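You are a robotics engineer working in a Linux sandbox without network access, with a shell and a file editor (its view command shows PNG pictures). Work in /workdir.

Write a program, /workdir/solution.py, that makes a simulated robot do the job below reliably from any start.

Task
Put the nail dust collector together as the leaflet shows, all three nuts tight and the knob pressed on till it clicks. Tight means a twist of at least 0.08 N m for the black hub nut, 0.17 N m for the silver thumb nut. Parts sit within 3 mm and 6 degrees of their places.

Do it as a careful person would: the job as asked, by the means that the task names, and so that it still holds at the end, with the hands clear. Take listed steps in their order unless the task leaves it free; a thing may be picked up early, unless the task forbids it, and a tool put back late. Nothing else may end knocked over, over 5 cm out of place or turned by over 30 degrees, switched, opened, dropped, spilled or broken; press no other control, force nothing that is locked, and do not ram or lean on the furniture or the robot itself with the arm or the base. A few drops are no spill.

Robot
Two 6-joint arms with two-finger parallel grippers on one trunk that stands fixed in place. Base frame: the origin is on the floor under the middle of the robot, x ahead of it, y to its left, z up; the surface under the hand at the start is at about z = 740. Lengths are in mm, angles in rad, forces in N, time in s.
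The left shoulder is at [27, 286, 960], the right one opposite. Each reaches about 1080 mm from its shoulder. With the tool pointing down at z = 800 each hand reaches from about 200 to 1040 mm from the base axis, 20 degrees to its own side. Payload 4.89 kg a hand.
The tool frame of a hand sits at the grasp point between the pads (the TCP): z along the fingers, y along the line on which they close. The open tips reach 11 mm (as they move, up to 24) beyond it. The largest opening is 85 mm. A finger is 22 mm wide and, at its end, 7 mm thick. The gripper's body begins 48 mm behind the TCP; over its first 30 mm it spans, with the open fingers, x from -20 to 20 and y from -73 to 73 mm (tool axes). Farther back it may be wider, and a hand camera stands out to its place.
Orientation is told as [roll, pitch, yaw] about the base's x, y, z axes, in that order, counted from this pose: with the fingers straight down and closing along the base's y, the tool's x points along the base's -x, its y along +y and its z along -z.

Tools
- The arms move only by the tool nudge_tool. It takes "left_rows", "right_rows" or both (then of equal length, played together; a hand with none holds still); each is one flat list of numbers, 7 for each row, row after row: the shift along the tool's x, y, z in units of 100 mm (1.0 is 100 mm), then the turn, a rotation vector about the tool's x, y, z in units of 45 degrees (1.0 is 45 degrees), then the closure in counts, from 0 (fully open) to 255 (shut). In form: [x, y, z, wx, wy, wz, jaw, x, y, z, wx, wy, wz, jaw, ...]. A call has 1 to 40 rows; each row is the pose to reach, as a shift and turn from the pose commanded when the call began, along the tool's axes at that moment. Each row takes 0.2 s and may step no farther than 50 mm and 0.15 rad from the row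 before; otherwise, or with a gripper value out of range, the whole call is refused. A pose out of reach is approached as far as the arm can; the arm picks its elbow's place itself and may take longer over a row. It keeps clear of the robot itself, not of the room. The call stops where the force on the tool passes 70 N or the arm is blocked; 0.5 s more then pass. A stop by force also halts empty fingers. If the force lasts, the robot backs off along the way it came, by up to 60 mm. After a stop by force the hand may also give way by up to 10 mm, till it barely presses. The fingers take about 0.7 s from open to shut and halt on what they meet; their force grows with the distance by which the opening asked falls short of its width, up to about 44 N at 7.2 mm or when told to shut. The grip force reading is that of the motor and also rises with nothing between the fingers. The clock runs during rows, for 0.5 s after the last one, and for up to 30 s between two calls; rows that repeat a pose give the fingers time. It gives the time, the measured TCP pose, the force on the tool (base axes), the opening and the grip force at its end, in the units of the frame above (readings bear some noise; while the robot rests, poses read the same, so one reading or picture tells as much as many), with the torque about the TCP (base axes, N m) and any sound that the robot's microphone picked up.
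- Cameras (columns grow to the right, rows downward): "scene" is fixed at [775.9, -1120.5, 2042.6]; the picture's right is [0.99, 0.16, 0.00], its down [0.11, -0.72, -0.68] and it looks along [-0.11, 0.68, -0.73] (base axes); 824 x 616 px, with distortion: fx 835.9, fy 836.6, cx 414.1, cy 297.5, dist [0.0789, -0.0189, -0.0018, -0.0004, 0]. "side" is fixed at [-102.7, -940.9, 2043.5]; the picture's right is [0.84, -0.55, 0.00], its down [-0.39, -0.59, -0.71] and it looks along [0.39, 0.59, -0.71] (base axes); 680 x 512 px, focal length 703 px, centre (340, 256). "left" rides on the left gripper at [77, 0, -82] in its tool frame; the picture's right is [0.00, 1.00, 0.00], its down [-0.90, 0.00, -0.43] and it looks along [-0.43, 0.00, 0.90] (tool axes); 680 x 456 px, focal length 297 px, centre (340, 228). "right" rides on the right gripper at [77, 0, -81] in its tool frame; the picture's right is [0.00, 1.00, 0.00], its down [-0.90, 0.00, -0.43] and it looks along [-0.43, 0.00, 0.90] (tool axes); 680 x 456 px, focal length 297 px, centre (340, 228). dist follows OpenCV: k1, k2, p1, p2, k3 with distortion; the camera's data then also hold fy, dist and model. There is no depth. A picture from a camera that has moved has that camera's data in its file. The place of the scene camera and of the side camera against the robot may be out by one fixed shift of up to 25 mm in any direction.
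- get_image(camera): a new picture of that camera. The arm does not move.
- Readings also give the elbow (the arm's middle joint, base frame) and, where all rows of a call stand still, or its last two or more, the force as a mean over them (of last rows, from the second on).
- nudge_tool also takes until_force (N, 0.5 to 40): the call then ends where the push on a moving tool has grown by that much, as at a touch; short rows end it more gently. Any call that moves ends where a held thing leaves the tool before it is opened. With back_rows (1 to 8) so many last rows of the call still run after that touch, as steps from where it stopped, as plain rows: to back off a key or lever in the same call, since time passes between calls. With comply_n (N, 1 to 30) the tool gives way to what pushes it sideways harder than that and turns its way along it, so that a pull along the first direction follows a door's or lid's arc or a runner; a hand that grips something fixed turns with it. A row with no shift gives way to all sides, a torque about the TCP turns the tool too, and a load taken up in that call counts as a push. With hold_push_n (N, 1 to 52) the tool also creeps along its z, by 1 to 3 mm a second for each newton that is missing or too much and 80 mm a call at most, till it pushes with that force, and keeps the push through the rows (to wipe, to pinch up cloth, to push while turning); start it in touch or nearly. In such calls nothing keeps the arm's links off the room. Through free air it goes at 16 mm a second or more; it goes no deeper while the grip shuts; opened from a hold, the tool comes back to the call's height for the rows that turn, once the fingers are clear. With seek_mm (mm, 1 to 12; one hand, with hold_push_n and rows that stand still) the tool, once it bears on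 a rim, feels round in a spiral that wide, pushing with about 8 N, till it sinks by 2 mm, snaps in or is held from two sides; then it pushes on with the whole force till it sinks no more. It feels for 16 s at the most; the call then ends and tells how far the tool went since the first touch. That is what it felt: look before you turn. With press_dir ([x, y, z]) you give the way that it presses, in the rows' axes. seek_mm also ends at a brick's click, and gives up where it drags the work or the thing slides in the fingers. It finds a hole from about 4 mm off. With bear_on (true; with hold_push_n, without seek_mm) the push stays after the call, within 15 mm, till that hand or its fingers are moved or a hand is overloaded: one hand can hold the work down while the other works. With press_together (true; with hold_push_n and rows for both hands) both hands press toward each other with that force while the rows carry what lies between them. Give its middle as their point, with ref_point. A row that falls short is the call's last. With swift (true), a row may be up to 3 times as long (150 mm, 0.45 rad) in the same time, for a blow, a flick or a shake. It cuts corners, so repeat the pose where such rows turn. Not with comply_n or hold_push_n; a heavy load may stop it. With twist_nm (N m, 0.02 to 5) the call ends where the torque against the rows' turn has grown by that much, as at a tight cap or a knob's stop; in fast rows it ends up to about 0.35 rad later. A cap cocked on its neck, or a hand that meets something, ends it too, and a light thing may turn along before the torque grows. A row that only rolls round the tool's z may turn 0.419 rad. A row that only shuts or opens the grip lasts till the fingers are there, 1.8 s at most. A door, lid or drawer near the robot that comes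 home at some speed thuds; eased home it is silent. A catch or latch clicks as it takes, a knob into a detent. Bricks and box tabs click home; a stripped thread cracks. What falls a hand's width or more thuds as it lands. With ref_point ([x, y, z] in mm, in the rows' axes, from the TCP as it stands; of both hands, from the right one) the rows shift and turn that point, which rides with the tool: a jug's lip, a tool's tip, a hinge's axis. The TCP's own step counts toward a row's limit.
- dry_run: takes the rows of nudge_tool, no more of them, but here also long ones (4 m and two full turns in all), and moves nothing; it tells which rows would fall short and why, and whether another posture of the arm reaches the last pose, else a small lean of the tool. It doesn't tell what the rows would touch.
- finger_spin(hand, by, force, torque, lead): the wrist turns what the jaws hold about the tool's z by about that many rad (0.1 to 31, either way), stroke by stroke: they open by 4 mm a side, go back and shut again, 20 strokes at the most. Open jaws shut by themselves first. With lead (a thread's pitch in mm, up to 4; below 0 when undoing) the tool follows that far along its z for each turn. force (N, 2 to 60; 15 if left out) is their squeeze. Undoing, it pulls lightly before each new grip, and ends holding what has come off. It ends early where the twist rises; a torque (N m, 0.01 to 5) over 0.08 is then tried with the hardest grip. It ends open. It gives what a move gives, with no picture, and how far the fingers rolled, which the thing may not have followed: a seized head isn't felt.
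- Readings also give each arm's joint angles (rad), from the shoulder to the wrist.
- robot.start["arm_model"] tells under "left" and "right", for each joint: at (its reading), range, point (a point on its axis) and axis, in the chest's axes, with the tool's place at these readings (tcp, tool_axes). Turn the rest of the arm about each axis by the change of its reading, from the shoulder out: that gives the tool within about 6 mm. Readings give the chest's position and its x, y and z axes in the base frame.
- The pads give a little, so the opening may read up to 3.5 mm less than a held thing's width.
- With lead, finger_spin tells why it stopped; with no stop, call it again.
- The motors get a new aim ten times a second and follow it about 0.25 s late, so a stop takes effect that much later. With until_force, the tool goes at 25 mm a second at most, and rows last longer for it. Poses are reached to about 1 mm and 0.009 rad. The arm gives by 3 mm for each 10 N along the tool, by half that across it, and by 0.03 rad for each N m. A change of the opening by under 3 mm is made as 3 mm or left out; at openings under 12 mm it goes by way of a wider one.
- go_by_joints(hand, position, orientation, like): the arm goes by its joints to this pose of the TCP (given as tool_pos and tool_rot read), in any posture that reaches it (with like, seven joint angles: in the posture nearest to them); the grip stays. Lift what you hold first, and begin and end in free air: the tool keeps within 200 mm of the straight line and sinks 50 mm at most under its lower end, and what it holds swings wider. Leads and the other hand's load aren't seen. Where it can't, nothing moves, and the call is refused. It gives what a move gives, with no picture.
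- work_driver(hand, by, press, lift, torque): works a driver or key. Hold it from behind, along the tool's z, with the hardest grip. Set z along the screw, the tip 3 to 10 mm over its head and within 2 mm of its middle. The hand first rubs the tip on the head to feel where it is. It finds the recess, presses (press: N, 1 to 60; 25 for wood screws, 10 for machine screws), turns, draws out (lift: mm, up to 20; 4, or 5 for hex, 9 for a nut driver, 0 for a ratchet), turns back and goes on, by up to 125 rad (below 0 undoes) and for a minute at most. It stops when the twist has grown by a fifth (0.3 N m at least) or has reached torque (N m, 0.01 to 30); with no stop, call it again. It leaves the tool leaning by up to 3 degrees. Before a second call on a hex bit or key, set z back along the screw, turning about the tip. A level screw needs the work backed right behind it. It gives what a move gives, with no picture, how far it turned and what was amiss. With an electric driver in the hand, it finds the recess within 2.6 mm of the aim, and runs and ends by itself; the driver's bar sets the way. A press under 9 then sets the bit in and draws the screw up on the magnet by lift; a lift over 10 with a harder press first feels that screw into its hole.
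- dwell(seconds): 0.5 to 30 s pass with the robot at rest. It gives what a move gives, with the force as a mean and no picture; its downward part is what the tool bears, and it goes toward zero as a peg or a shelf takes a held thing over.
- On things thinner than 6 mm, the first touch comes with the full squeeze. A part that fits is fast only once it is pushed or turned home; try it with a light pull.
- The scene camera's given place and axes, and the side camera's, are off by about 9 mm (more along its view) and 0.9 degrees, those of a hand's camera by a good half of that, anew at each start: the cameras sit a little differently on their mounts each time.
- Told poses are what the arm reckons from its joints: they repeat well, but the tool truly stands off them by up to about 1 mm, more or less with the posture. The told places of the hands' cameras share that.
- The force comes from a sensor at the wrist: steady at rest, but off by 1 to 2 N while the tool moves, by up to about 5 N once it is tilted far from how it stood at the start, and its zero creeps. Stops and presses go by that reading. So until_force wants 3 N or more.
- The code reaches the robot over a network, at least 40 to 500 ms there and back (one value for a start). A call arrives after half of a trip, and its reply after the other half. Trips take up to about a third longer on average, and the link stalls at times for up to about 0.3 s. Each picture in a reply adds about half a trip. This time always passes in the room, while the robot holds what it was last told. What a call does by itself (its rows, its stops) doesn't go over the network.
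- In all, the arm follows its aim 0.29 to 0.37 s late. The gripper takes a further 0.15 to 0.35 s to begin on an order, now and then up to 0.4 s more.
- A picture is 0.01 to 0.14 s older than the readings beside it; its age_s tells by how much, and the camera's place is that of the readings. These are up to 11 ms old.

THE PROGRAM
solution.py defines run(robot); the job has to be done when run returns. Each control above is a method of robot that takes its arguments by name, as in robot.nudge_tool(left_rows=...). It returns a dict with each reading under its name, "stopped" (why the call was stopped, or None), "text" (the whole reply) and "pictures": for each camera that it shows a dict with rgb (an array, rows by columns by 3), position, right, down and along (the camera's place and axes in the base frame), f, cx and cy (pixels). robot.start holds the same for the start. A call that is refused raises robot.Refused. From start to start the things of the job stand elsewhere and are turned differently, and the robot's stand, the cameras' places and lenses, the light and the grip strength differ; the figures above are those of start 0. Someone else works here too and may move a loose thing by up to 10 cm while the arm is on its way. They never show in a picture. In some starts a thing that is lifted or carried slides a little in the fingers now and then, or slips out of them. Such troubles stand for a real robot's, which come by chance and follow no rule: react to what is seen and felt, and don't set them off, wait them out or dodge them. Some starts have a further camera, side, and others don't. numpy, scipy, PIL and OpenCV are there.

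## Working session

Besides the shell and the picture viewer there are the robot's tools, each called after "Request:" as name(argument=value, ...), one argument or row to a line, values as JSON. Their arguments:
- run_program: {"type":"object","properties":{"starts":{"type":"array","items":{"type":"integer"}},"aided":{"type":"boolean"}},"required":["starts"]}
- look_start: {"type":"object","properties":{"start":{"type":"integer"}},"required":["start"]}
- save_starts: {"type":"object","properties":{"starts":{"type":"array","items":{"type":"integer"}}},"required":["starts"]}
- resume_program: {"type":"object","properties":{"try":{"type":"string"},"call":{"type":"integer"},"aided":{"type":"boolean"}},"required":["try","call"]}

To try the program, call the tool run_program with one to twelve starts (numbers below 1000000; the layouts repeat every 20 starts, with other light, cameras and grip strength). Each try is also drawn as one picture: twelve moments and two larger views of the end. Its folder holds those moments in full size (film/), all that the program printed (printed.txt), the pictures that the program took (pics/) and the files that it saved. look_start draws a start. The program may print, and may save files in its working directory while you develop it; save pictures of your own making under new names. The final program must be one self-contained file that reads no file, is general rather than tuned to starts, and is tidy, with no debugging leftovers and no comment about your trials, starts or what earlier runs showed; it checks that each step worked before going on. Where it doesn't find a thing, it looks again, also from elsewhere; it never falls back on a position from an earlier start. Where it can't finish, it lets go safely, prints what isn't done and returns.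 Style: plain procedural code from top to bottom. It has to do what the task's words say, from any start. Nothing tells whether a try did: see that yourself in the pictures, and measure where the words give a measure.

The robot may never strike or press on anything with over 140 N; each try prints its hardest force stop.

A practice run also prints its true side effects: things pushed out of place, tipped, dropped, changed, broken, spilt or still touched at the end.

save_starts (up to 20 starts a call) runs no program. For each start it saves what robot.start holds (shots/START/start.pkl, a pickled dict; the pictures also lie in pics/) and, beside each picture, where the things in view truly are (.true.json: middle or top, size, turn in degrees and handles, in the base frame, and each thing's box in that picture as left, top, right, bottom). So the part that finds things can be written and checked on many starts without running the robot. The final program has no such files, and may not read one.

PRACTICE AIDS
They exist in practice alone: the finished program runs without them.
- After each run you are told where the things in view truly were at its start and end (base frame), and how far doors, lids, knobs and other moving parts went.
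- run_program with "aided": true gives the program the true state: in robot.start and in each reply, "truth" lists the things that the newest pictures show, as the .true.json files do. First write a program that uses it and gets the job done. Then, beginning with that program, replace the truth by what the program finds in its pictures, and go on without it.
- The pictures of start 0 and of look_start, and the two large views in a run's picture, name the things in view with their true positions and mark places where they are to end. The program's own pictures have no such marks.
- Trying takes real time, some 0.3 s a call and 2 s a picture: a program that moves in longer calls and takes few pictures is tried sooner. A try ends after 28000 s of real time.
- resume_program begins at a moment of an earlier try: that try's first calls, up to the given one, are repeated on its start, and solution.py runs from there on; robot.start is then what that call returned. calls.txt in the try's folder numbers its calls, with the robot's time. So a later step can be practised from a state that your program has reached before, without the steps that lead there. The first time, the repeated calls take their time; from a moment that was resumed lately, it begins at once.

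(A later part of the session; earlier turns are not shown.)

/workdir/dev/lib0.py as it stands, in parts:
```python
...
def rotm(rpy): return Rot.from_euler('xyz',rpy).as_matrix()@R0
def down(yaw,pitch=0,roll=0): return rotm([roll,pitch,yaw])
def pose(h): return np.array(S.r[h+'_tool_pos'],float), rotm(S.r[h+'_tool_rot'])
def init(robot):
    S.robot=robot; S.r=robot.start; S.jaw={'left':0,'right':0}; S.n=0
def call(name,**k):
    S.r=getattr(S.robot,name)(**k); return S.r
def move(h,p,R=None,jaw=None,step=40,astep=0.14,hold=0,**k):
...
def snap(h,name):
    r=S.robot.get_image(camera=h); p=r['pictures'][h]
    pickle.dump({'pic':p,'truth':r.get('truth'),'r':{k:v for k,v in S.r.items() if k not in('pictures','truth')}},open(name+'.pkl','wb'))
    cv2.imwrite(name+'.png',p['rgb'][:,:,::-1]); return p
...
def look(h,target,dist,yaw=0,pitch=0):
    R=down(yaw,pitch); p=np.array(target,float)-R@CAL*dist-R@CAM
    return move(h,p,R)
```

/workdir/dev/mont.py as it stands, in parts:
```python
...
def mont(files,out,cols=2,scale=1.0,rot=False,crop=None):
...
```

View /workdir/dev/m1.png

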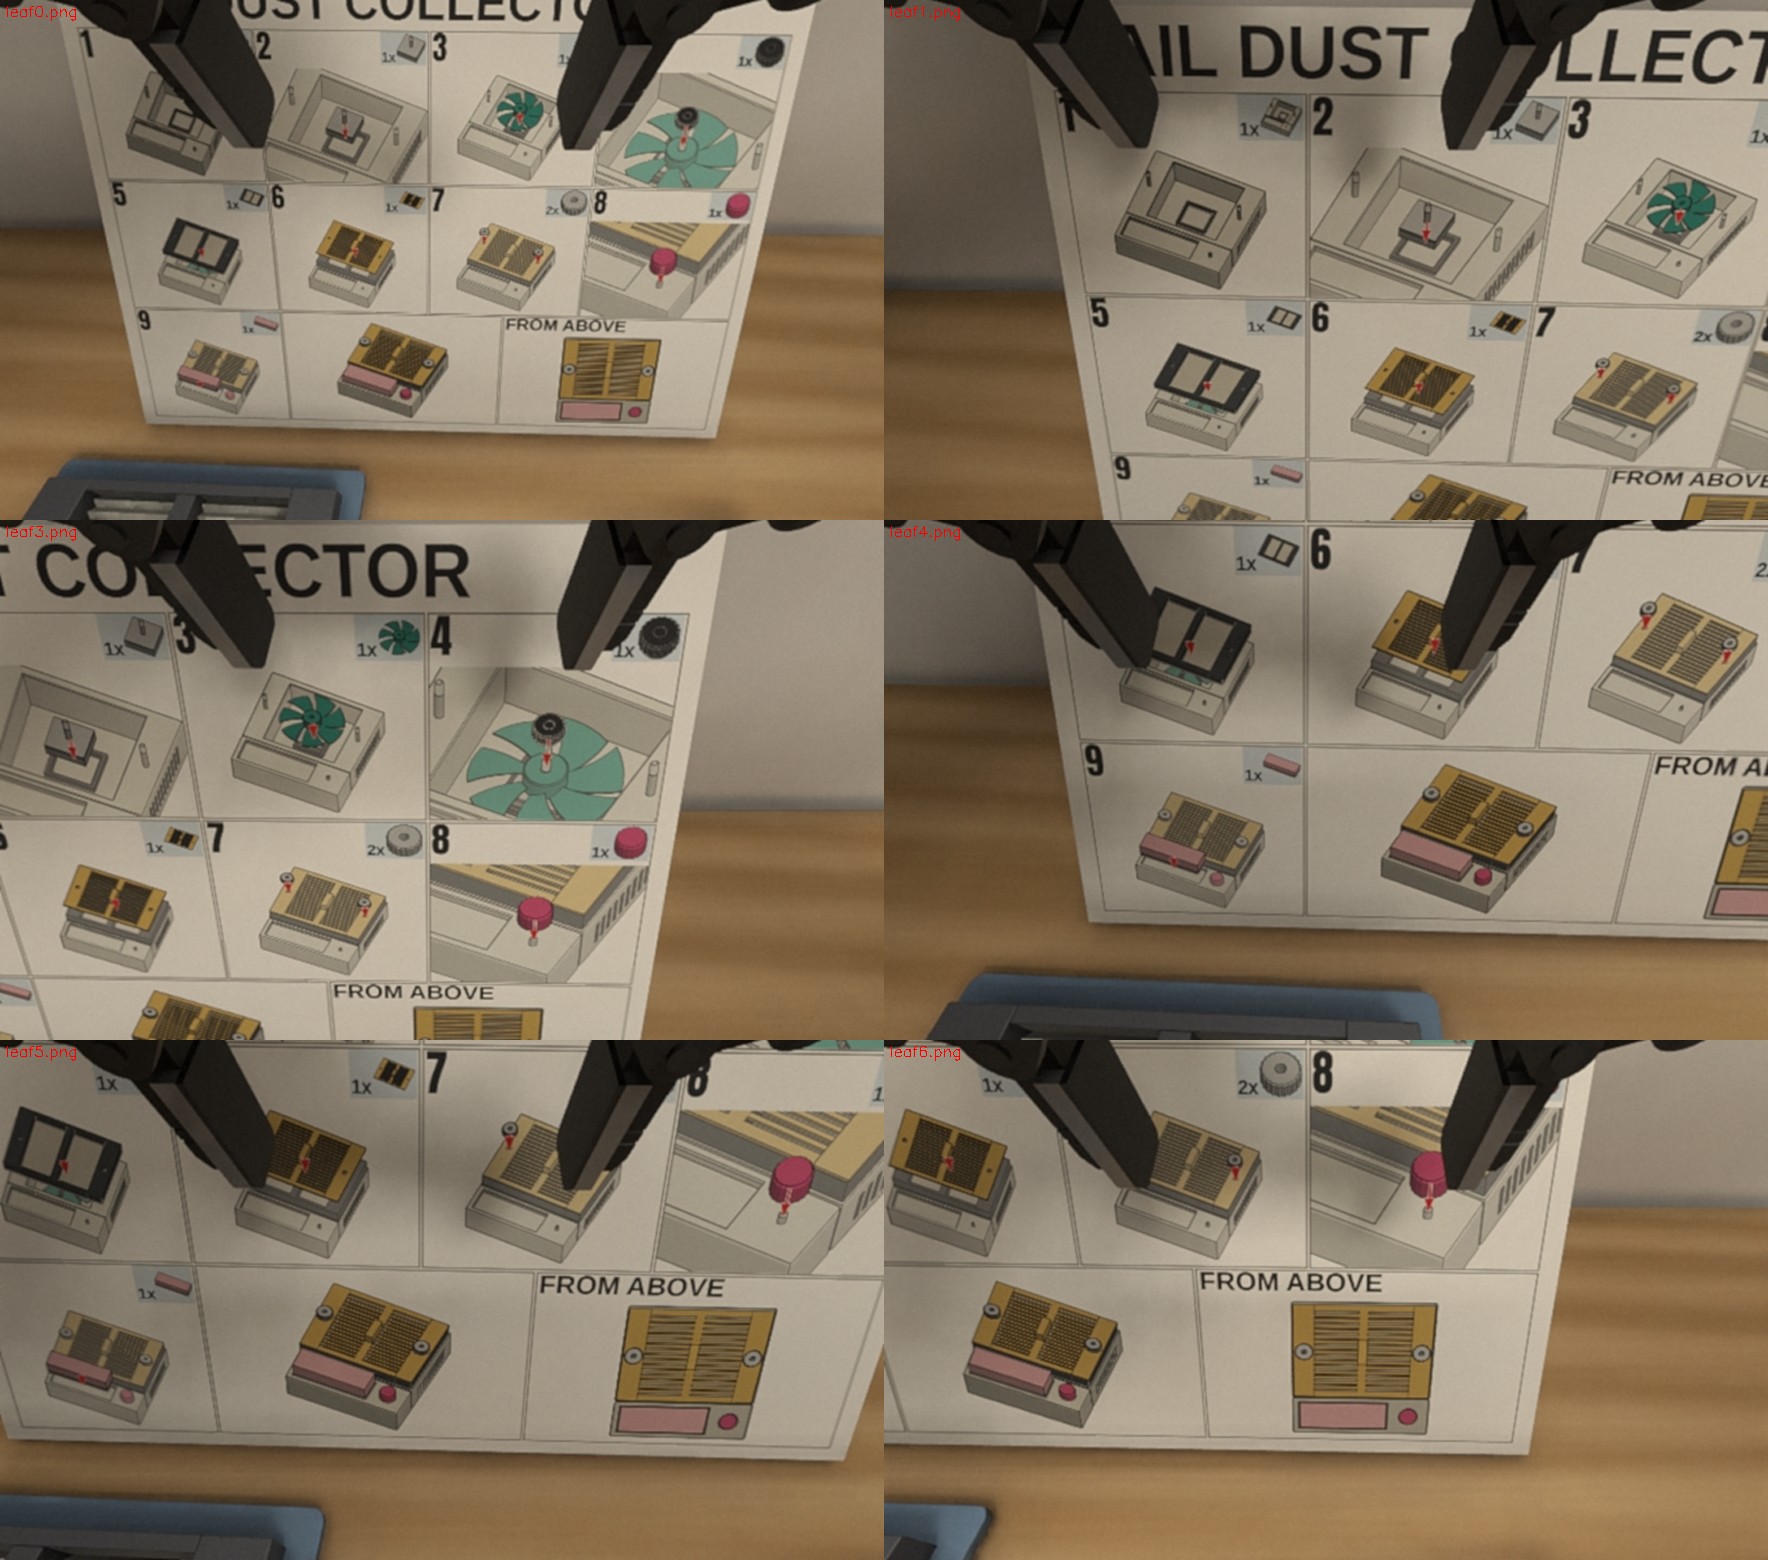

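View /workdir/dev/m2.png

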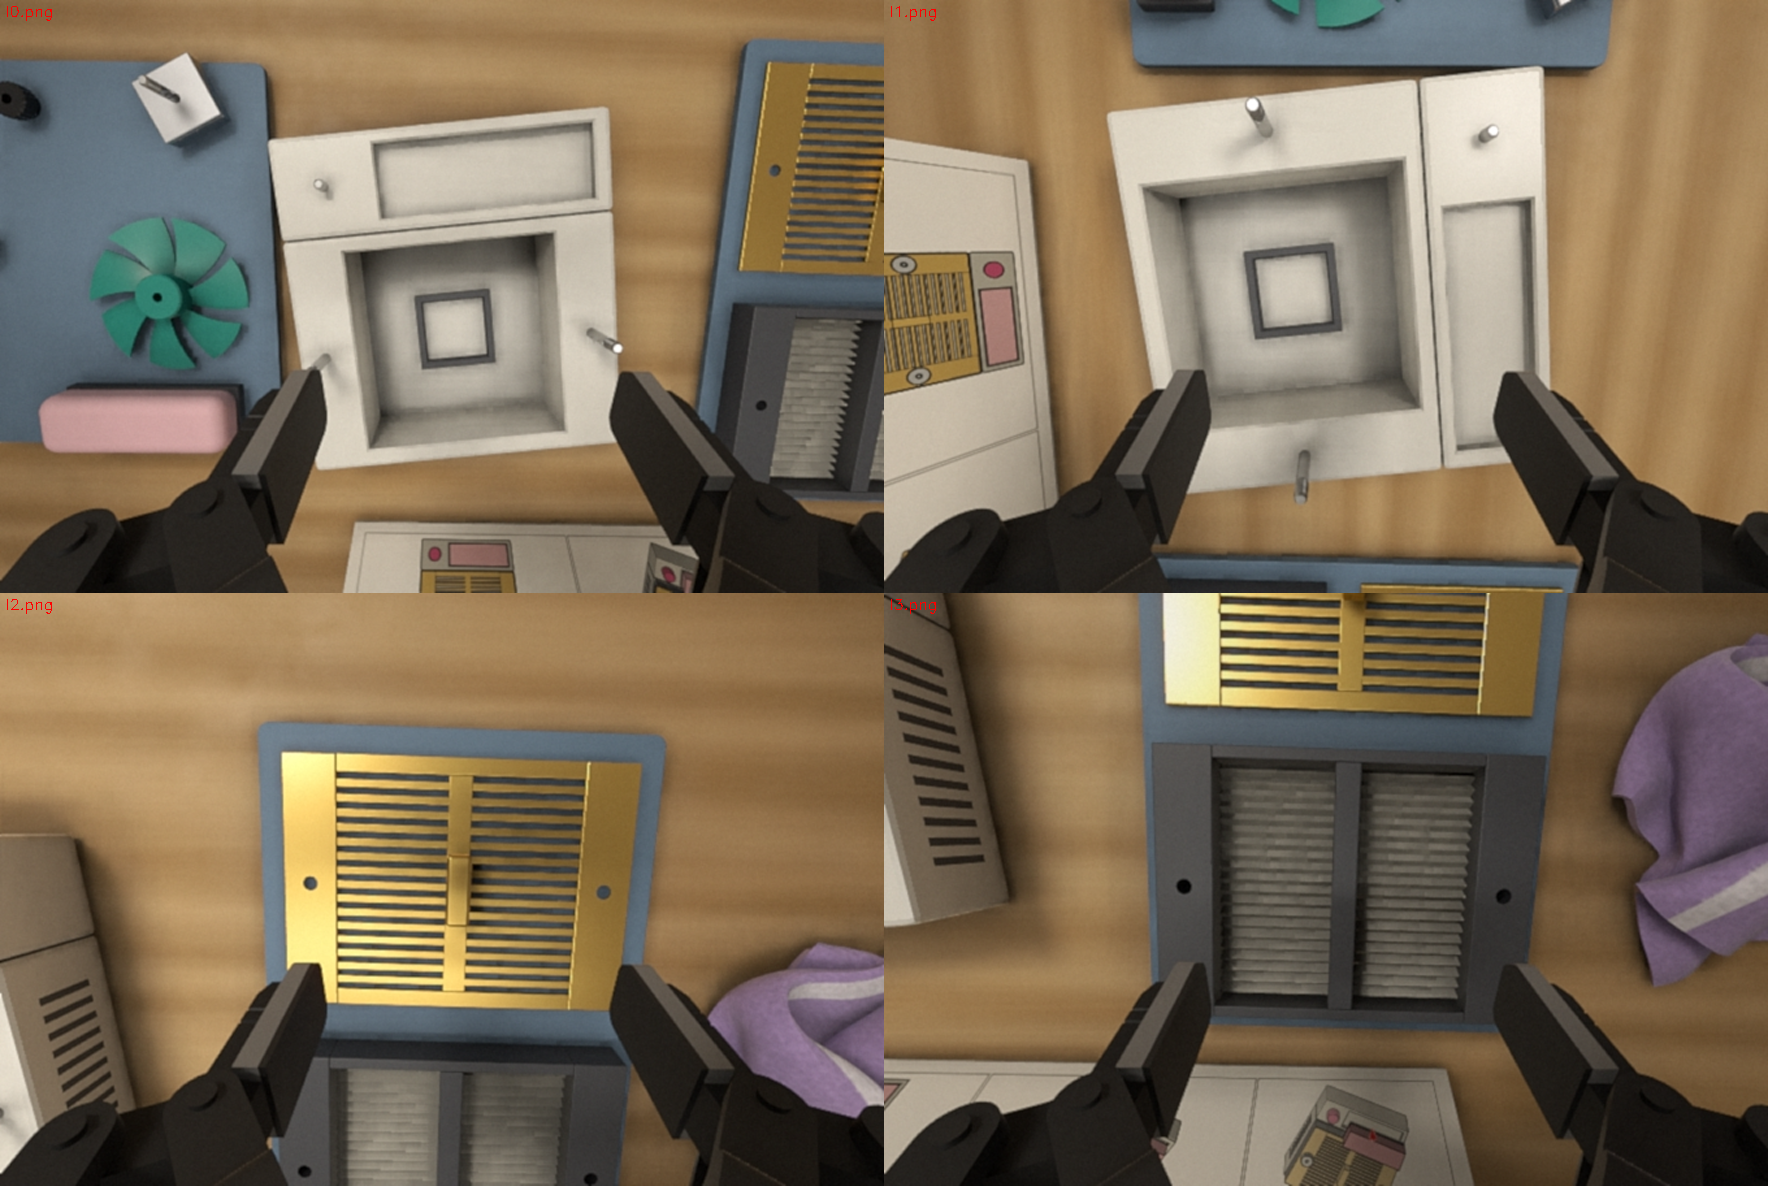

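View /workdir/dev/m3.png

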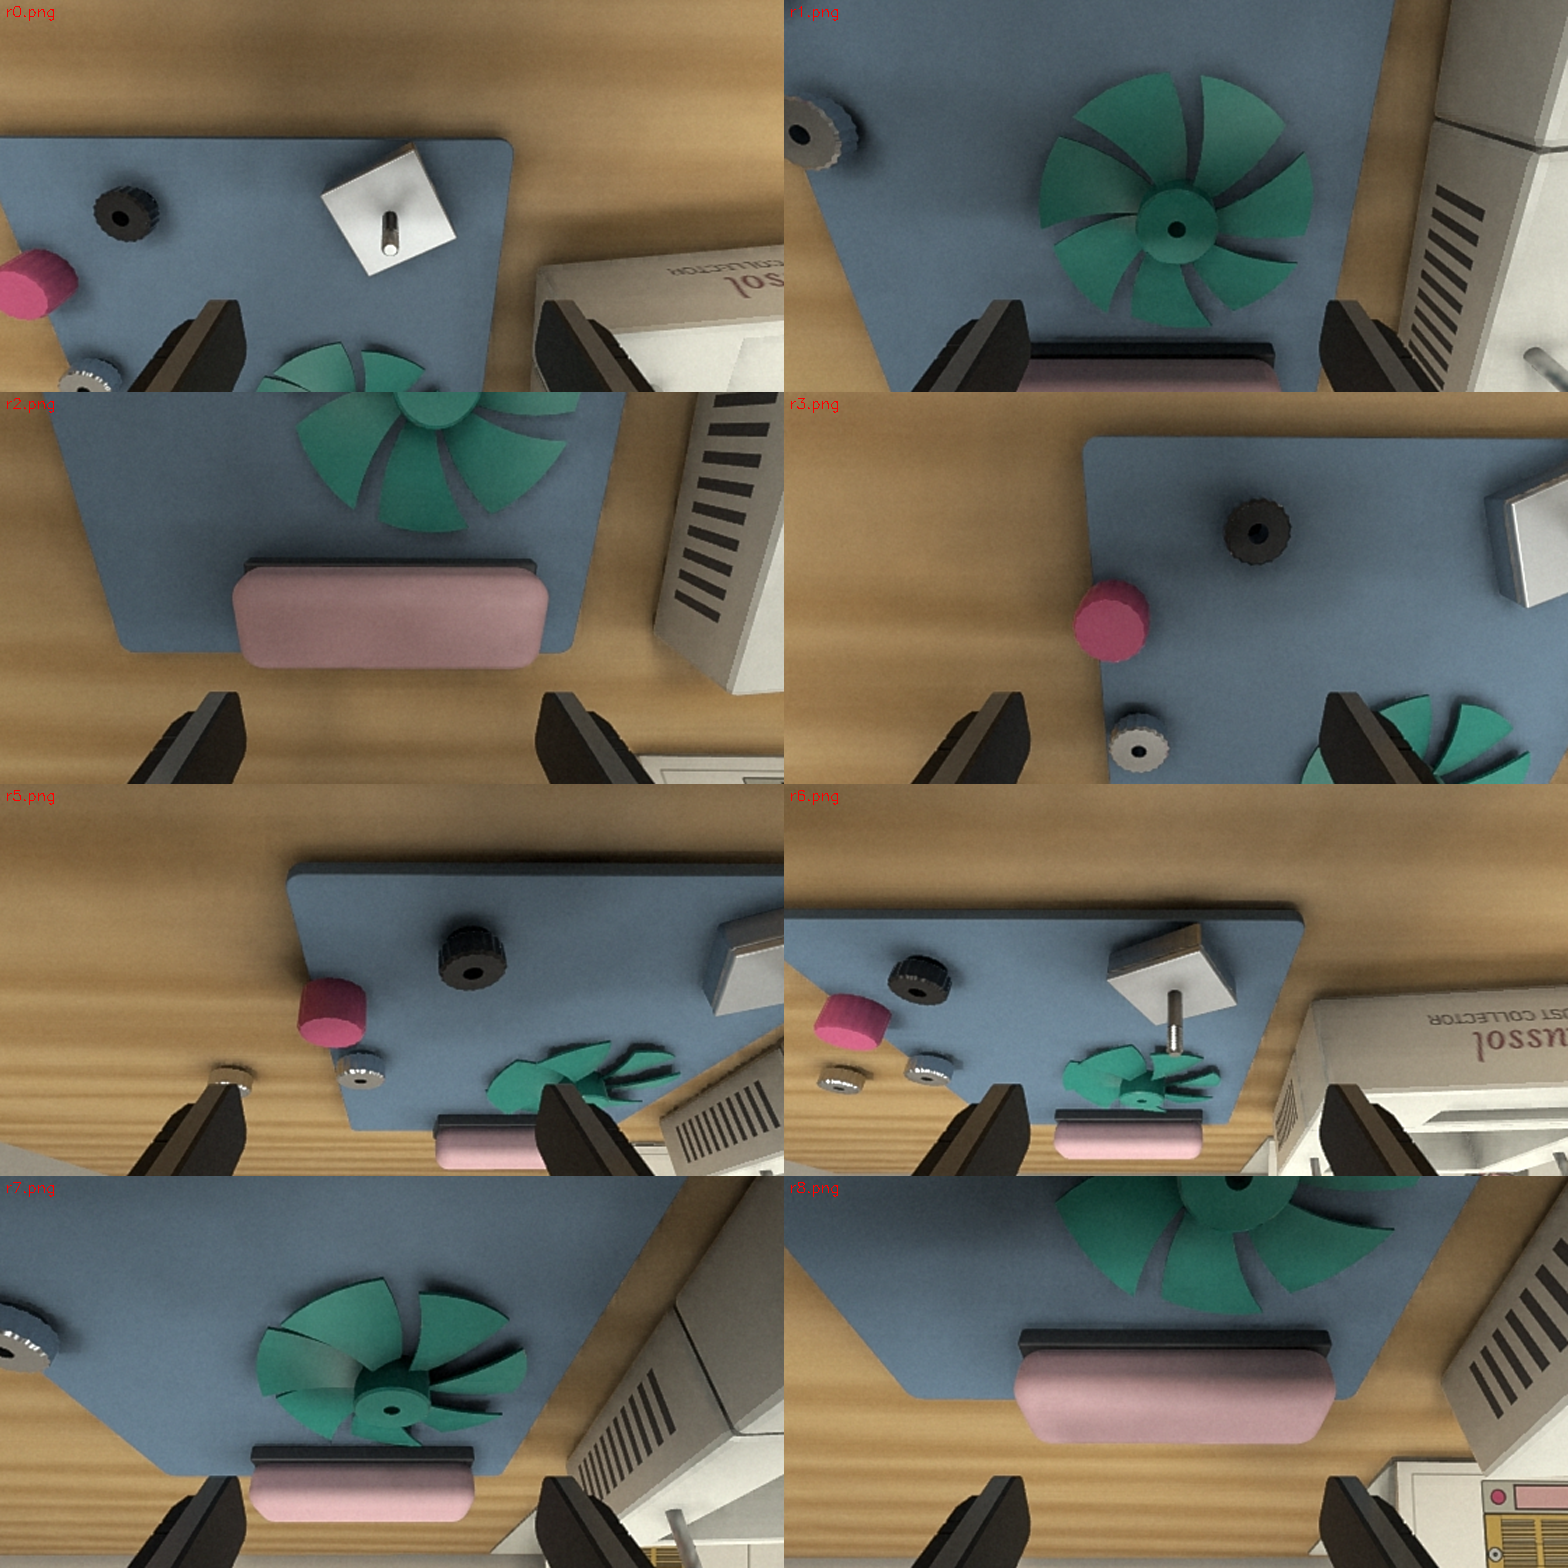

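```bash
cd /workdir; cat > dev/chk.py <<'E'
import pickle,numpy as np,sys
sys.path.insert(0,'dev'); from lib0 import *
np.set_printoptions(precision=4,suppress=True,linewidth=200)
for s in range(20):
    st=pickle.load(open(f'shots/{s}/start.pkl','rb'))
    out=[]
    for h in ['left','right']:
        p=st['pictures'][h]; R=rotm(st[h+'_tool_rot'])
        out+=[R.T@(p['position']-st[h+'_tool_pos']),R.T@p['along'],p['f'],p['cx'],p['cy'],p.get('dist'),p['rgb'].shape[:2]]
    p=st['pictures']['scene']
    print(s,*out,'|',p['position'],p['rgb'].shape[:2],p['f'],p.get('model'))
for n in ['l0','l1','l2','l3','r0','r1','r5']:
    d=pickle.load(open(f'runs/002_start0/{n}.pkl','rb')); h='left' if n[0]=='l' else 'right'
    p=d['pic'];R=rotm(d['r'][h+'_tool_rot'])
    print(n,R.T@(p['position']-d['r'][h+'_tool_pos']),R.T@p['along'],R.T@p['right'],p['age_s'])
print(d['truth'])
E
python3 dev/chk.py; cat runs/002_start0/printed.txt | tail -3; which gcc cc g++; python3 -c "import numba" ; pip list 2>/dev/null
```

```text
0 [ 76.9  -0.2 -81.8] [-0.431  -0.0014  0.9024] 297.3 340.0 228.0 None (456, 680) [ 76.2   0.7 -81.7] [-0.4317 -0.0012  0.902 ] 297.3 340.0 228.0 None (456, 680) | [  775.9 -1120.5  2042.6] (616, 824) 835.9 radial
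1 [ 77.1004  -0.0178 -81.8001] [-0.4292  0.0011  0.9032] 297.3 340.0 228.0 None (456, 680) [ 76.4999   0.3397 -81.5995] [-0.4287 -0.0009  0.9035] 297.3 340.0 228.0 None (456, 680) | [ 889.5 -971.5 1560.5] (616, 824) 835.9 radial
2 [ 77.1   0.  -81.8] [-0.4306  0.0005  0.9026] 297.3 340.0 228.0 None (456, 680) [ 77.   -0.6 -81.6] [-0.4303  0.0002  0.9027] 297.3 340.0 228.0 None (456, 680) | [  98.3  576.2 1347. ] (616, 824) 806.8 radial
3 [ 76.1002  -0.2088 -80.4997] [-0.431   0.0009  0.9023] 297.3 340.0 228.0 None (456, 680) [ 76.9   0.5 -81.3] [-0.4322  0.0014  0.9018] 297.3 340.0 228.0 None (456, 680) | [ 443.  -607.4 1523.7] (616, 824) 758.5 radial
4 [ 77.    0.4 -81.7] [-0.4299  0.0007  0.9029] 297.3 340.0 228.0 None (456, 680) [ 77.9819   0.0442 -81.6221] [-0.4294  0.0008  0.9032] 297.3 340.0 228.0 None (456, 680) | [ 787.7 -443.6 1512.3] (616, 824) 635.6 radial
5 [ 76.9  -0.3 -81.7] [-0.4307 -0.0002  0.9025] 297.3 340.0 228.0 None (456, 680) [ 76.5   0.3 -81.8] [-0.4301  0.      0.9027] 297.3 340.0 228.0 None (456, 680) | [   16.1 -1094.6  2004.7] (616, 824) 835.9 radial
6 [ 76.8998   0.1538 -82.    ] [-0.4297  0.0001  0.9029] 297.3 340.0 228.0 None (456, 680) [ 73.4003  -0.0532 -75.5   ] [-0.4299  0.      0.9029] 297.3 340.0 228.0 None (456, 680) | [ 792.7 -663.9 1442.1] (616, 824) 657.7 radial
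7 [ 76.8996   0.2538 -81.8   ] [-0.4294 -0.0016  0.9031] 297.3 340.0 228.0 None (456, 680) [ 76.3641  -0.2113 -81.8472] [-0.4301 -0.0013  0.9027] 297.3 340.0 228.0 None (456, 680) | [   9.7 -416.3 1852.4] (616, 824) 835.9 radial
8 [ 77.137   -0.4    -81.5544] [-0.4291 -0.0001  0.9033] 297.3 340.0 228.0 None (456, 680) [ 76.0994   0.3283 -81.9   ] [-0.4293 -0.0007  0.9032] 297.3 340.0 228.0 None (456, 680) | [ 129.5  592.1 1340.3] (616, 824) 681.2 radial
9 [ 77.1     -0.0626 -81.3   ] [-0.4288  0.0001  0.9034] 297.3 340.0 228.0 None (456, 680) [ 77.3  -0.4 -81.8] [-0.4286 -0.0003  0.9034] 297.3 340.0 228.0 None (456, 680) | [ 774.4 -565.7 1528.3] (616, 824) 607.4 radial
10 [ 77.   -0.1 -81.7] [-0.4302  0.0005  0.9028] 297.3 340.0 228.0 None (456, 680) [ 77.7635  -0.1448 -81.4446] [-0.4311 -0.0003  0.9023] 297.3 340.0 228.0 None (456, 680) | [ 214.  -303.8 1561.3] (616, 824) 791.9 radial
11 [ 76.4   0.  -81.6] [-0.4301 -0.0005  0.9028] 297.3 340.0 228.0 None (456, 680) [ 77.2621   0.5542 -81.4456] [-0.4312  0.      0.9022] 297.3 340.0 228.0 None (456, 680) | [ 171.8  565.9 1446.4] (616, 824) 835.9 radial
12 [ 76.7  -0.2 -81.6] [-0.4304 -0.0011  0.9026] 297.3 340.0 228.0 None (456, 680) [ 76.3815  -0.2    -81.4237] [-0.4303 -0.0007  0.9028] 297.3 340.0 228.0 None (456, 680) | [ 851.6 -644.5 1475. ] (616, 824) 629.4 radial
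13 [ 76.8001  -0.0232 -81.8   ] [-0.4295  0.0003  0.9031] 297.3 340.0 228.0 None (456, 680) [ 77.6  -0.2 -81.8] [-0.4291  0.0009  0.9032] 297.3 340.0 228.0 None (456, 680) | [ 132.5  578.8 1418.9] (616, 824) 835.9 radial
14 [ 77.1  -0.1 -81.2] [-0.4307 -0.0004  0.9025] 297.3 340.0 228.0 None (456, 680) [ 76.1  -0.5 -81.8] [-0.43    0.0007  0.9029] 297.3 340.0 228.0 None (456, 680) | [ 702.1 -543.2 1456.8] (616, 824) 694.1 radial
15 [ 76.7367   0.1538 -81.6536] [-0.4283 -0.0015  0.9037] 297.3 340.0 228.0 None (456, 680) [ 77.3  -1.1 -81.6] [-0.4297 -0.0015  0.903 ] 297.3 340.0 228.0 None (456, 680) | [ 153.6 -430.6 1603. ] (616, 824) 819.3 radial
16 [ 77.0637  -0.4091 -81.4454] [-0.4306  0.0005  0.9025] 297.3 340.0 228.0 None (456, 680) [ 76.1634   0.3    -81.6478] [-0.4304 -0.0009  0.9026] 297.3 340.0 228.0 None (456, 680) | [ 665.9 -457.  1521.2] (616, 824) 632.4 radial
17 [ 77.    0.1 -81.6] [-0.4297  0.0003  0.903 ] 297.3 340.0 228.0 None (456, 680) [ 76.2  -0.2 -81.5] [-0.4293  0.0005  0.9032] 297.3 340.0 228.0 None (456, 680) | [ 644.5 -535.9 1558.7] (616, 824) 655.3 radial
18 [ 76.7634   0.1    -81.6466] [-0.4303  0.0002  0.9027] 297.3 340.0 228.0 None (456, 680) [ 76.9   0.5 -81.6] [-0.429   0.0006  0.9034] 297.3 340.0 228.0 None (456, 680) | [ 288.3 -683.7 1347.5] (616, 824) 835.9 radial
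19 [ 77.1008  -0.3458 -81.6   ] [-0.4302 -0.0011  0.9028] 297.3 340.0 228.0 None (456, 680) [ 76.4  -0.2 -81.6] [-0.4301 -0.0008  0.9028] 297.3 340.0 228.0 None (456, 680) | [ 194.9 -406.2 1559. ] (616, 824) 782.9 radial
l0 [ 76.603    0.2141 -81.1421] [-0.4315 -0.0034  0.9021] [-0.001   1.      0.0033] 0.021
l1 [ 77.4325   0.4107 -81.4556] [-0.4297 -0.0011  0.903 ] [-0.0034  1.     -0.0003] 0.018
l2 [ 76.8845  -0.4754 -81.7269] [-0.4298  0.0017  0.9029] [-0.0001  1.     -0.0019] 0.036
l3 [ 77.2884   0.3014 -82.3384] [-0.4332 -0.0022  0.9013] [-0.001   1.      0.0019] 0.032
r0 [ 76.1      0.036  -82.0002] [-0.4319  0.0006  0.9019] [-0.0008  1.     -0.001 ] 0.048
r1 [ 76.6634   0.6    -81.6468] [-0.4333 -0.0015  0.9012] [-0.0008  1.      0.0013] 0.024
r5 [ 75.793    0.3279 -81.7688] [-0.4306  0.0005  0.9026] [ 0.0012  1.     -0.0001] 0.05
[{'name': 'collector housing', 'centre': [646.0, 42.0, 784.0], 'size': [188.0, 196.0, 88.0], 'yaw': -84.0, 'tilt': 0, 'foot_top_z': [740.0, 828.0]}, {'name': 'fan motor', 'centre': [527.0, -129.0, 768.0], 'size': [40.0, 40.0, 41.0], 'yaw': -153.0, 'tilt': 0, 'foot_top_z': [748.0, 789.0]}, {'name': 'fan wheel', 'centre': [650.0, -150.0, 756.0], 'size': [103.0, 104.0, 16.0], 'yaw': -90.0, 'tilt': 0, 'foot_top_z': [748.0, 764.0]}, {'name': 'pleated filter', 'centre': [722.0, 328.0, 758.0], 'size': [184.0, 134.0, 20.0], 'yaw': -92.0, 'tilt': 0, 'foot_top_z': [748.0, 768.0]}, {'name': 'grille', 'centre': [566.0, 333.0, 757.0], 'size': [184.0, 134.0, 18.0], 'yaw': -92.0, 'tilt': 0, 'foot_top_z': [748.0, 766.0]}, {'name': 'wrist pad', 'centre': [733.0, -165.0, 764.0], 'size': [119.0, 39.0, 33.0], 'yaw': -90.0, 'tilt': 0, 'foot_top_z': [748.0, 781.0]}, {'name': 'black hub nut', 'centre': [528.0, -233.0, 754.0], 'size': [22.0, 22.0, 13.0], 'yaw':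 29.0, 'tilt': 0, 'foot_top_z': [748.0, 761.0]}, {'name': 'silver thumb nut', 'centre': [617.0, -274.0, 755.0], 'size': [25.0, 25.0, 14.0], 'yaw': 148.0, 'tilt': 0, 'foot_top_z': [748.0, 762.0]}, {'name': 'silver thumb nut', 'centre': [653.0, -354.0, 747.0], 'size': [25.0, 25.0, 14.0], 'yaw': 109.0, 'tilt': 0, 'foot_top_z': [740.0, 754.0]}, {'name': 'speed knob', 'centre': [561.0, -282.0, 756.0], 'size': [26.0, 26.0, 17.0], 'yaw': -86.0, 'tilt': 0, 'foot_top_z': [748.0, 765.0]}, {'name': 'parts board', 'centre': [630.0, -185.0, 744.0], 'size': [210.0, 260.0, 8.0], 'yaw': -90.0, 'tilt': 0, 'foot_top_z': [740.0, 748.0]}, {'name': 'parts board', 'centre': [644.0, 331.0, 744.0], 'size': [210.0, 320.0, 8.0], 'yaw': -92.0, 'tilt': 0, 'foot_top_z': [740.0, 748.0]}, {'name': 'purple towel', 'centre': [668.0, 564.0, 763.0], 'corners': [[597.0, 643.0, 744.0], [619.0, 486.0, 761.0], [779.0, 507.0, 743.0], [724.0, 652.0, 771.0]], 'top_z': 808.0, 'own_corners': [[590.0, 628.0, 743.0], [662.0, 511.0, 742.0], [779.0, 507.0, 743.0], [634.0, 646.0, 751.0]], 'lies_open': 0.25}, {'name': 'dust collector leaflet', 'centre': [924.0, 179.0, 873.0], 'size': [420.0, 193.0, 265.0], 'yaw': -91.0, 'tilt': 0, 'foot_top_z': [740.0, 1005.0]}]
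[498.0, -128.6, 826.2] [0.0, -0.599, -0.002] None
[622.7, -150.2, 816.0] [0.002, -0.597, -0.002] None
[709.5, -165.1, 828.6] [0.0, -0.503, -0.002] Nonewhich: no gcc in (/usr/local/sbin:/usr/local/bin:/usr/sbin:/usr/bin:/sbin:/bin)
which: no cc in (/usr/local/sbin:/usr/local/bin:/usr/sbin:/usr/bin:/sbin:/bin)
which: no g++ in (/usr/local/sbin:/usr/local/bin:/usr/sbin:/usr/bin:/sbin:/bin)
Traceback (most recent call last):
  File "<string>", line 1, in <module>
    import numba
ModuleNotFoundError: No module named 'numba'
```

```bash
cd /workdir; python3 -c "
import sys; sys.path.insert(0,'dev'); from mont import *
mont([f'shots/{s}/pics/000_right.png' for s in (5,8,11,15,17,18,19,10,7)],'dev/m1.png',3,0.9)
"
```

```text
(no output)
```

View /workdir/dev/m1.png

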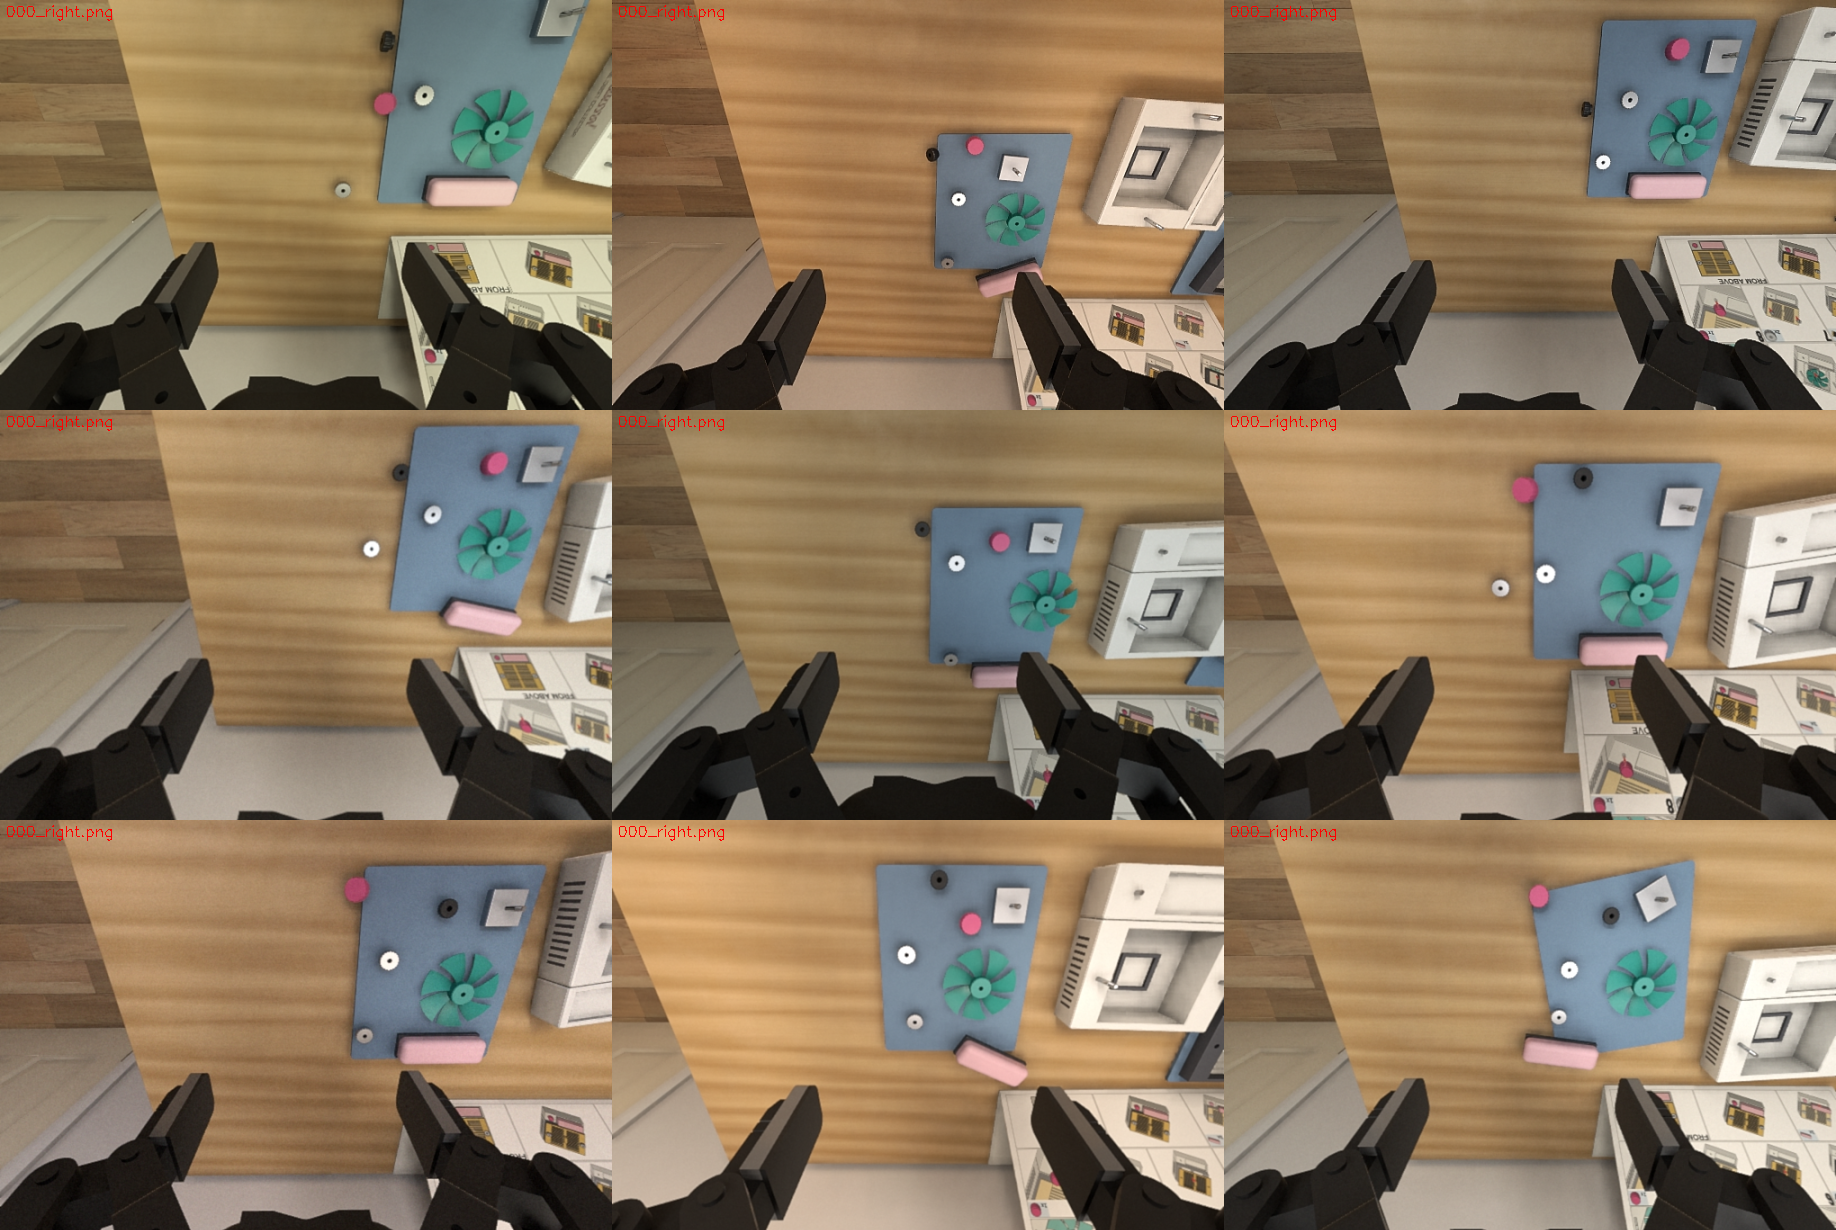

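```bash
cd /workdir; cat dev/lib0.py > solution.py; cat >> solution.py <<'E'
np.set_printoptions(precision=4,suppress=True,linewidth=200)
def rel(h,p):
    q,R=pose(h); return R.T@(p['position']-q),R.T@p['along'],R.T@p['right']
def run(robot):
    init(robot)
    move('left',[550,350,1000],down(0,0))
    h='right'
    for tgt,R in [([600,-150,900],down(0)),([600,-149,900],down(0)),([600,-148.5,900],down(0)),([601,-148.5,899],down(0)),([640,0,900],down(1.0))]:
        t=time.time(); r=move(h,tgt,R); print('tgt',tgt,r['clock'],r[h+'_tool_pos'],r[h+'_tool_rot'],r[h+'_ft_force'],time.time()-t)
        for k in range(3):
            t=time.time(); r=call('dwell',seconds=0.5); t1=time.time()-t
            t=time.time(); p=robot.get_image(camera=h)['pictures'][h]
            print('    ',r['clock'],r[h+'_tool_pos'],r[h+'_tool_rot'],r[h+'_ft_force'],p['position'],*rel(h,p),round(t1,1),round(time.time()-t,1))
    i=0
    for yaw,pitch,d,t in [(0,0,230,[646,42,790]),(0,0.43,200,[646,42,790]),(1.57,0,230,[646,42,790]),(1.57,0.4,200,[646,42,790]),(2.6,0.2,210,[646,42,790]),(0.8,-0.3,220,[646,42,790]),(-0.8,0.1,220,[646,42,790]),(-1.57,0.2,200,[646,42,790]),(-1.57,-0.3,220,[646,42,790]),(-2.4,0.2,220,[646,42,790]),(0,-0.5,230,[646,42,790])]:
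        r=look(h,t,d,yaw,pitch); r=call('dwell',seconds=0.5); print(r[h+'_tool_pos'],r[h+'_tool_rot'],r[h+'_joint angles'])
        snap(h,f'h{i}'); i+=1
    move(h,[600,-150,950],down(0))
    i=0
    for t,d,yaw,pitch in [([650,-150,760],150,0,0.43),([650,-150,760],140,1.0,0.0),([650,-150,760],150,0.9,-0.6),([527,-129,765],140,0.5,0.2),([527,-129,765],150,0.6,-0.6),([560,-260,755],140,0,0.3),([560,-260,755],140,1.2,0),([580,-270,755],155,0.5,-0.7),([653,-354,748],150,0.0,-0.8),([733,-165,770],160,1.2,0),([733,-165,770],170,1.2,-0.6)]:
        move(h,pose(h)[0]*[1,1,0]+[0,0,880])
        r=look(h,t,d,yaw,pitch); r=call('dwell',seconds=0.5); print(r[h+'_tool_pos'],r[h+'_tool_rot'],r[h+'_joint angles'])
        snap(h,f'p{i}'); i+=1
    move(h,pose(h)[0]*[1,1,0]+[0,0,900]); move(h,[550,-300,950],down(0))
    for j in (100,150,200,255):
        r=move(h,pose(h)[0],jaw=j,hold=5); print(j,r[h+'_finger_gap'],r[h+'_finger_force']); snap(h,f'j{j}')
    h='left'; i=0
    for t,d,yaw,pitch in [([566,333,755],200,0,0.3),([566,333,755],170,-1.57,0.0),([566,333,755],170,-0.8,-0.6),([722,328,760],200,0,0.3),([722,328,760],170,-1.57,0.0),([722,328,760],180,-0.6,-0.6),([722,328,760],150,0,0)]:
        move(h,pose(h)[0]*[1,1,0]+[0,0,900])
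        r=look(h,t,d,yaw,pitch); r=call('dwell',seconds=0.5); print(r[h+'_tool_pos'],r[h+'_tool_rot'],r[h+'_joint angles'])
        snap(h,f'g{i}'); i+=1
E
```

```text
(no output)
```

Request:
run_program(
  starts=[0],
)

```text
start 0: the program ran to its end; ended at 232 s after 152 calls; force stops 0; side effects: none; picture: runs/003_start0/film.png
truly, at the start (base frame, mm): collector housing middle [646.0, 42.0, 784.0], turned -84.0 degrees; fan motor middle [527.0, -129.0, 768.0], turned -153.0 degrees; fan wheel middle [650.0, -150.0, 756.0], turned -90.0 degrees; pleated filter middle [722.0, 328.0, 758.0], turned -92.0 degrees; grille middle [566.0, 333.0, 757.0], turned -92.0 degrees; wrist pad middle [733.0, -165.0, 764.0], turned -90.0 degrees; black hub nut middle [528.0, -233.0, 754.0], turned 29.0 degrees; silver thumb nut middle [617.0, -274.0, 755.0], turned 148.0 degrees; silver thumb nut middle [653.0, -354.0, 747.0], turned 109.0 degrees; speed knob middle [561.0, -282.0, 756.0], turned -86.0 degrees; parts board middle [630.0, -185.0, 744.0], turned -90.0 degrees; parts board middle [644.0, 331.0, 744.0], turned -92.0 degrees; dust collector leaflet middle [924.0, 179.0, 873.0], turned -91.0 degrees
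truly, at the end (base frame, mm): collector housing middle [646.0, 42.0, 784.0], turned -84.0 degrees; fan motor middle [527.0, -129.0, 768.0], turned -153.0 degrees; fan wheel middle [650.0, -150.0, 756.0], turned -90.0 degrees; pleated filter middle [722.0, 328.0, 758.0], turned -92.0 degrees; grille middle [566.0, 333.0, 757.0], turned -92.0 degrees; wrist pad middle [733.0, -165.0, 764.0], turned -90.0 degrees; black hub nut middle [528.0, -233.0, 754.0], turned 29.0 degrees; silver thumb nut middle [617.0, -274.0, 755.0], turned 148.0 degrees; silver thumb nut middle [653.0, -354.0, 747.0], turned 109.0 degrees; speed knob middle [561.0, -282.0, 756.0], turned -86.0 degrees; parts board middle [644.0, 331.0, 744.0], turned -92.0 degrees; dust collector leaflet middle [924.0, 179.0, 873.0], turned -91.0 degrees; parts board middle [630.0, -185.0, 744.0], turned -90.0 degrees; purple towel middle [668.0, 564.0, 763.0], its own corners [[590.0, 628.0, 743.0], [662.0, 511.0, 742.0], [779.0, 507.0, 743.0], [634.0, 646.0, 751.0]], 25% lying open
293, 1.937, 1.574, -1.114]
[646.0, 71.7, 884.7] [0.003, 0.398, 1.573] [0.623, 0.922, 0.0, 0.869, 1.548, 1.89, -0.909]
[639.0, 46.1, 897.3] [0.0, 0.201, 2.597] [0.555, 0.665, 0.0, 1.351, 2.108, 1.751, -2.049]
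[609.9, 5.3, 896.6] [-0.002, -0.295, 0.806] [0.426, 0.49, 0.0, 1.719, 2.484, 1.464, -0.365]
[641.8, 46.3, 907.4] [0.003, 0.103, -0.803] [0.463, 0.684, 0.0, 1.248, 1.904, 1.471, 1.264]
[646.0, 30.8, 888.9] [0.004, 0.196, -1.572] [0.415, 0.635, 0.0, 1.424, 2.142, 1.395, 1.995]
[646.3, 93.9, 895.7] [0.0, -0.297, -1.571] [0.621, 0.906, 0.0, 0.864, 1.593, 1.812, 2.213]
[642.3, 38.0, 907.6] [-0.002, 0.195, -2.394] [0.466, 0.593, 0.0, 1.471, 2.251, 1.517, 2.866]
[566.0, 42.8, 889.1] [0.002, -0.506, -0.003] [0.649, 0.522, 0.0, 1.801, 2.738, 1.868, 0.59]
[682.5, -150.9, 803.5] [0.0, 0.431, 0.0] [0.182, 0.848, 0.0, 1.189, 1.613, 1.496, 0.164]
[658.6, -136.0, 804.5] [-0.004, 0.002, 0.999] [0.241, 0.634, 0.0, 1.648, 2.283, 1.574, -0.757]
[638.1, -165.2, 811.0] [0.009, -0.599, 0.893] [0.026, 0.562, 0.0, 2.103, 3.074, 1.121, -0.775]
[548.8, -117.3, 805.6] [0.0, 0.196, 0.503] [0.333, 0.539, 0.0, 1.768, 2.114, 1.602, -0.166]
[510.1, -139.9, 815.6] [0.003, -0.593, 0.592] [0.197, 0.452, 0.0, 2.429, 3.437, 1.351, -0.333]
[590.1, -259.5, 793.3] [-0.001, 0.295, 0.005] [0.045, 0.557, 0.0, 1.765, 2.026, 1.562, 0.038]
[565.5, -245.0, 799.5] [0.004, 0.004, 1.196] [0.08, 0.421, 0.0, 2.046, 2.461, 1.573, -1.115]
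[553.9, -284.6, 805.3] [0.002, -0.698, 0.501] [-0.211, 0.527, 0.0, 2.517, 3.606, 1.134, -0.586]
[623.6, -354.2, 794.1] [0.0, -0.803, -0.004] [-0.178, 0.71, 0.0, 2.368, 3.875, 1.445, -0.122]
[735.5, -157.6, 831.1] [-0.002, 0.0, 1.201] [0.185, 0.717, 0.0, 1.412, 2.129, 1.573, -1.016]
[719.5, -199.8, 830.9] [0.003, -0.595, 1.199] [-0.066, 0.62, 0.0, 1.803, 2.618, 1.005, -1.208]
100 52.6 0.1
150 35.3 0.2
200 18.4 0.1
255 0.0 33.0
[586.2, 333.1, 851.7] [0.004, 0.297, 0.002] [-0.079, 0.431, 0.0, 1.778, 1.915, 1.597, -0.073]
[565.7, 329.3, 826.0] [-0.004, 0.0, -1.572] [-0.087, 0.33, 0.0, 2.089, 2.414, 1.571, -1.658]
[540.5, 360.0, 815.7] [-0.002, -0.602, -0.797] [-0.452, 0.319, 0.0, 2.478, 3.009, 1.002, -1.19]
[742.4, 327.7, 856.7] [0.002, 0.3, 0.002] [-0.056, 0.754, 0.0, 1.215, 1.67, 1.588, -0.052]
[722.0, 323.9, 831.4] [0.0, -0.002, -1.571] [-0.059, 0.607, 0.0, 1.609, 2.215, 1.569, -1.63]
[684.1, 354.0, 826.1] [-0.004, -0.601, -0.597] [-0.288, 0.522, 0.0, 2.114, 3.042, 1.115, -0.789]
[734.5, 327.9, 813.6] [0.009, -0.004, 0.0] [-0.059, 0.654, 0.0, 1.581, 2.239, 1.578, -0.061]
```

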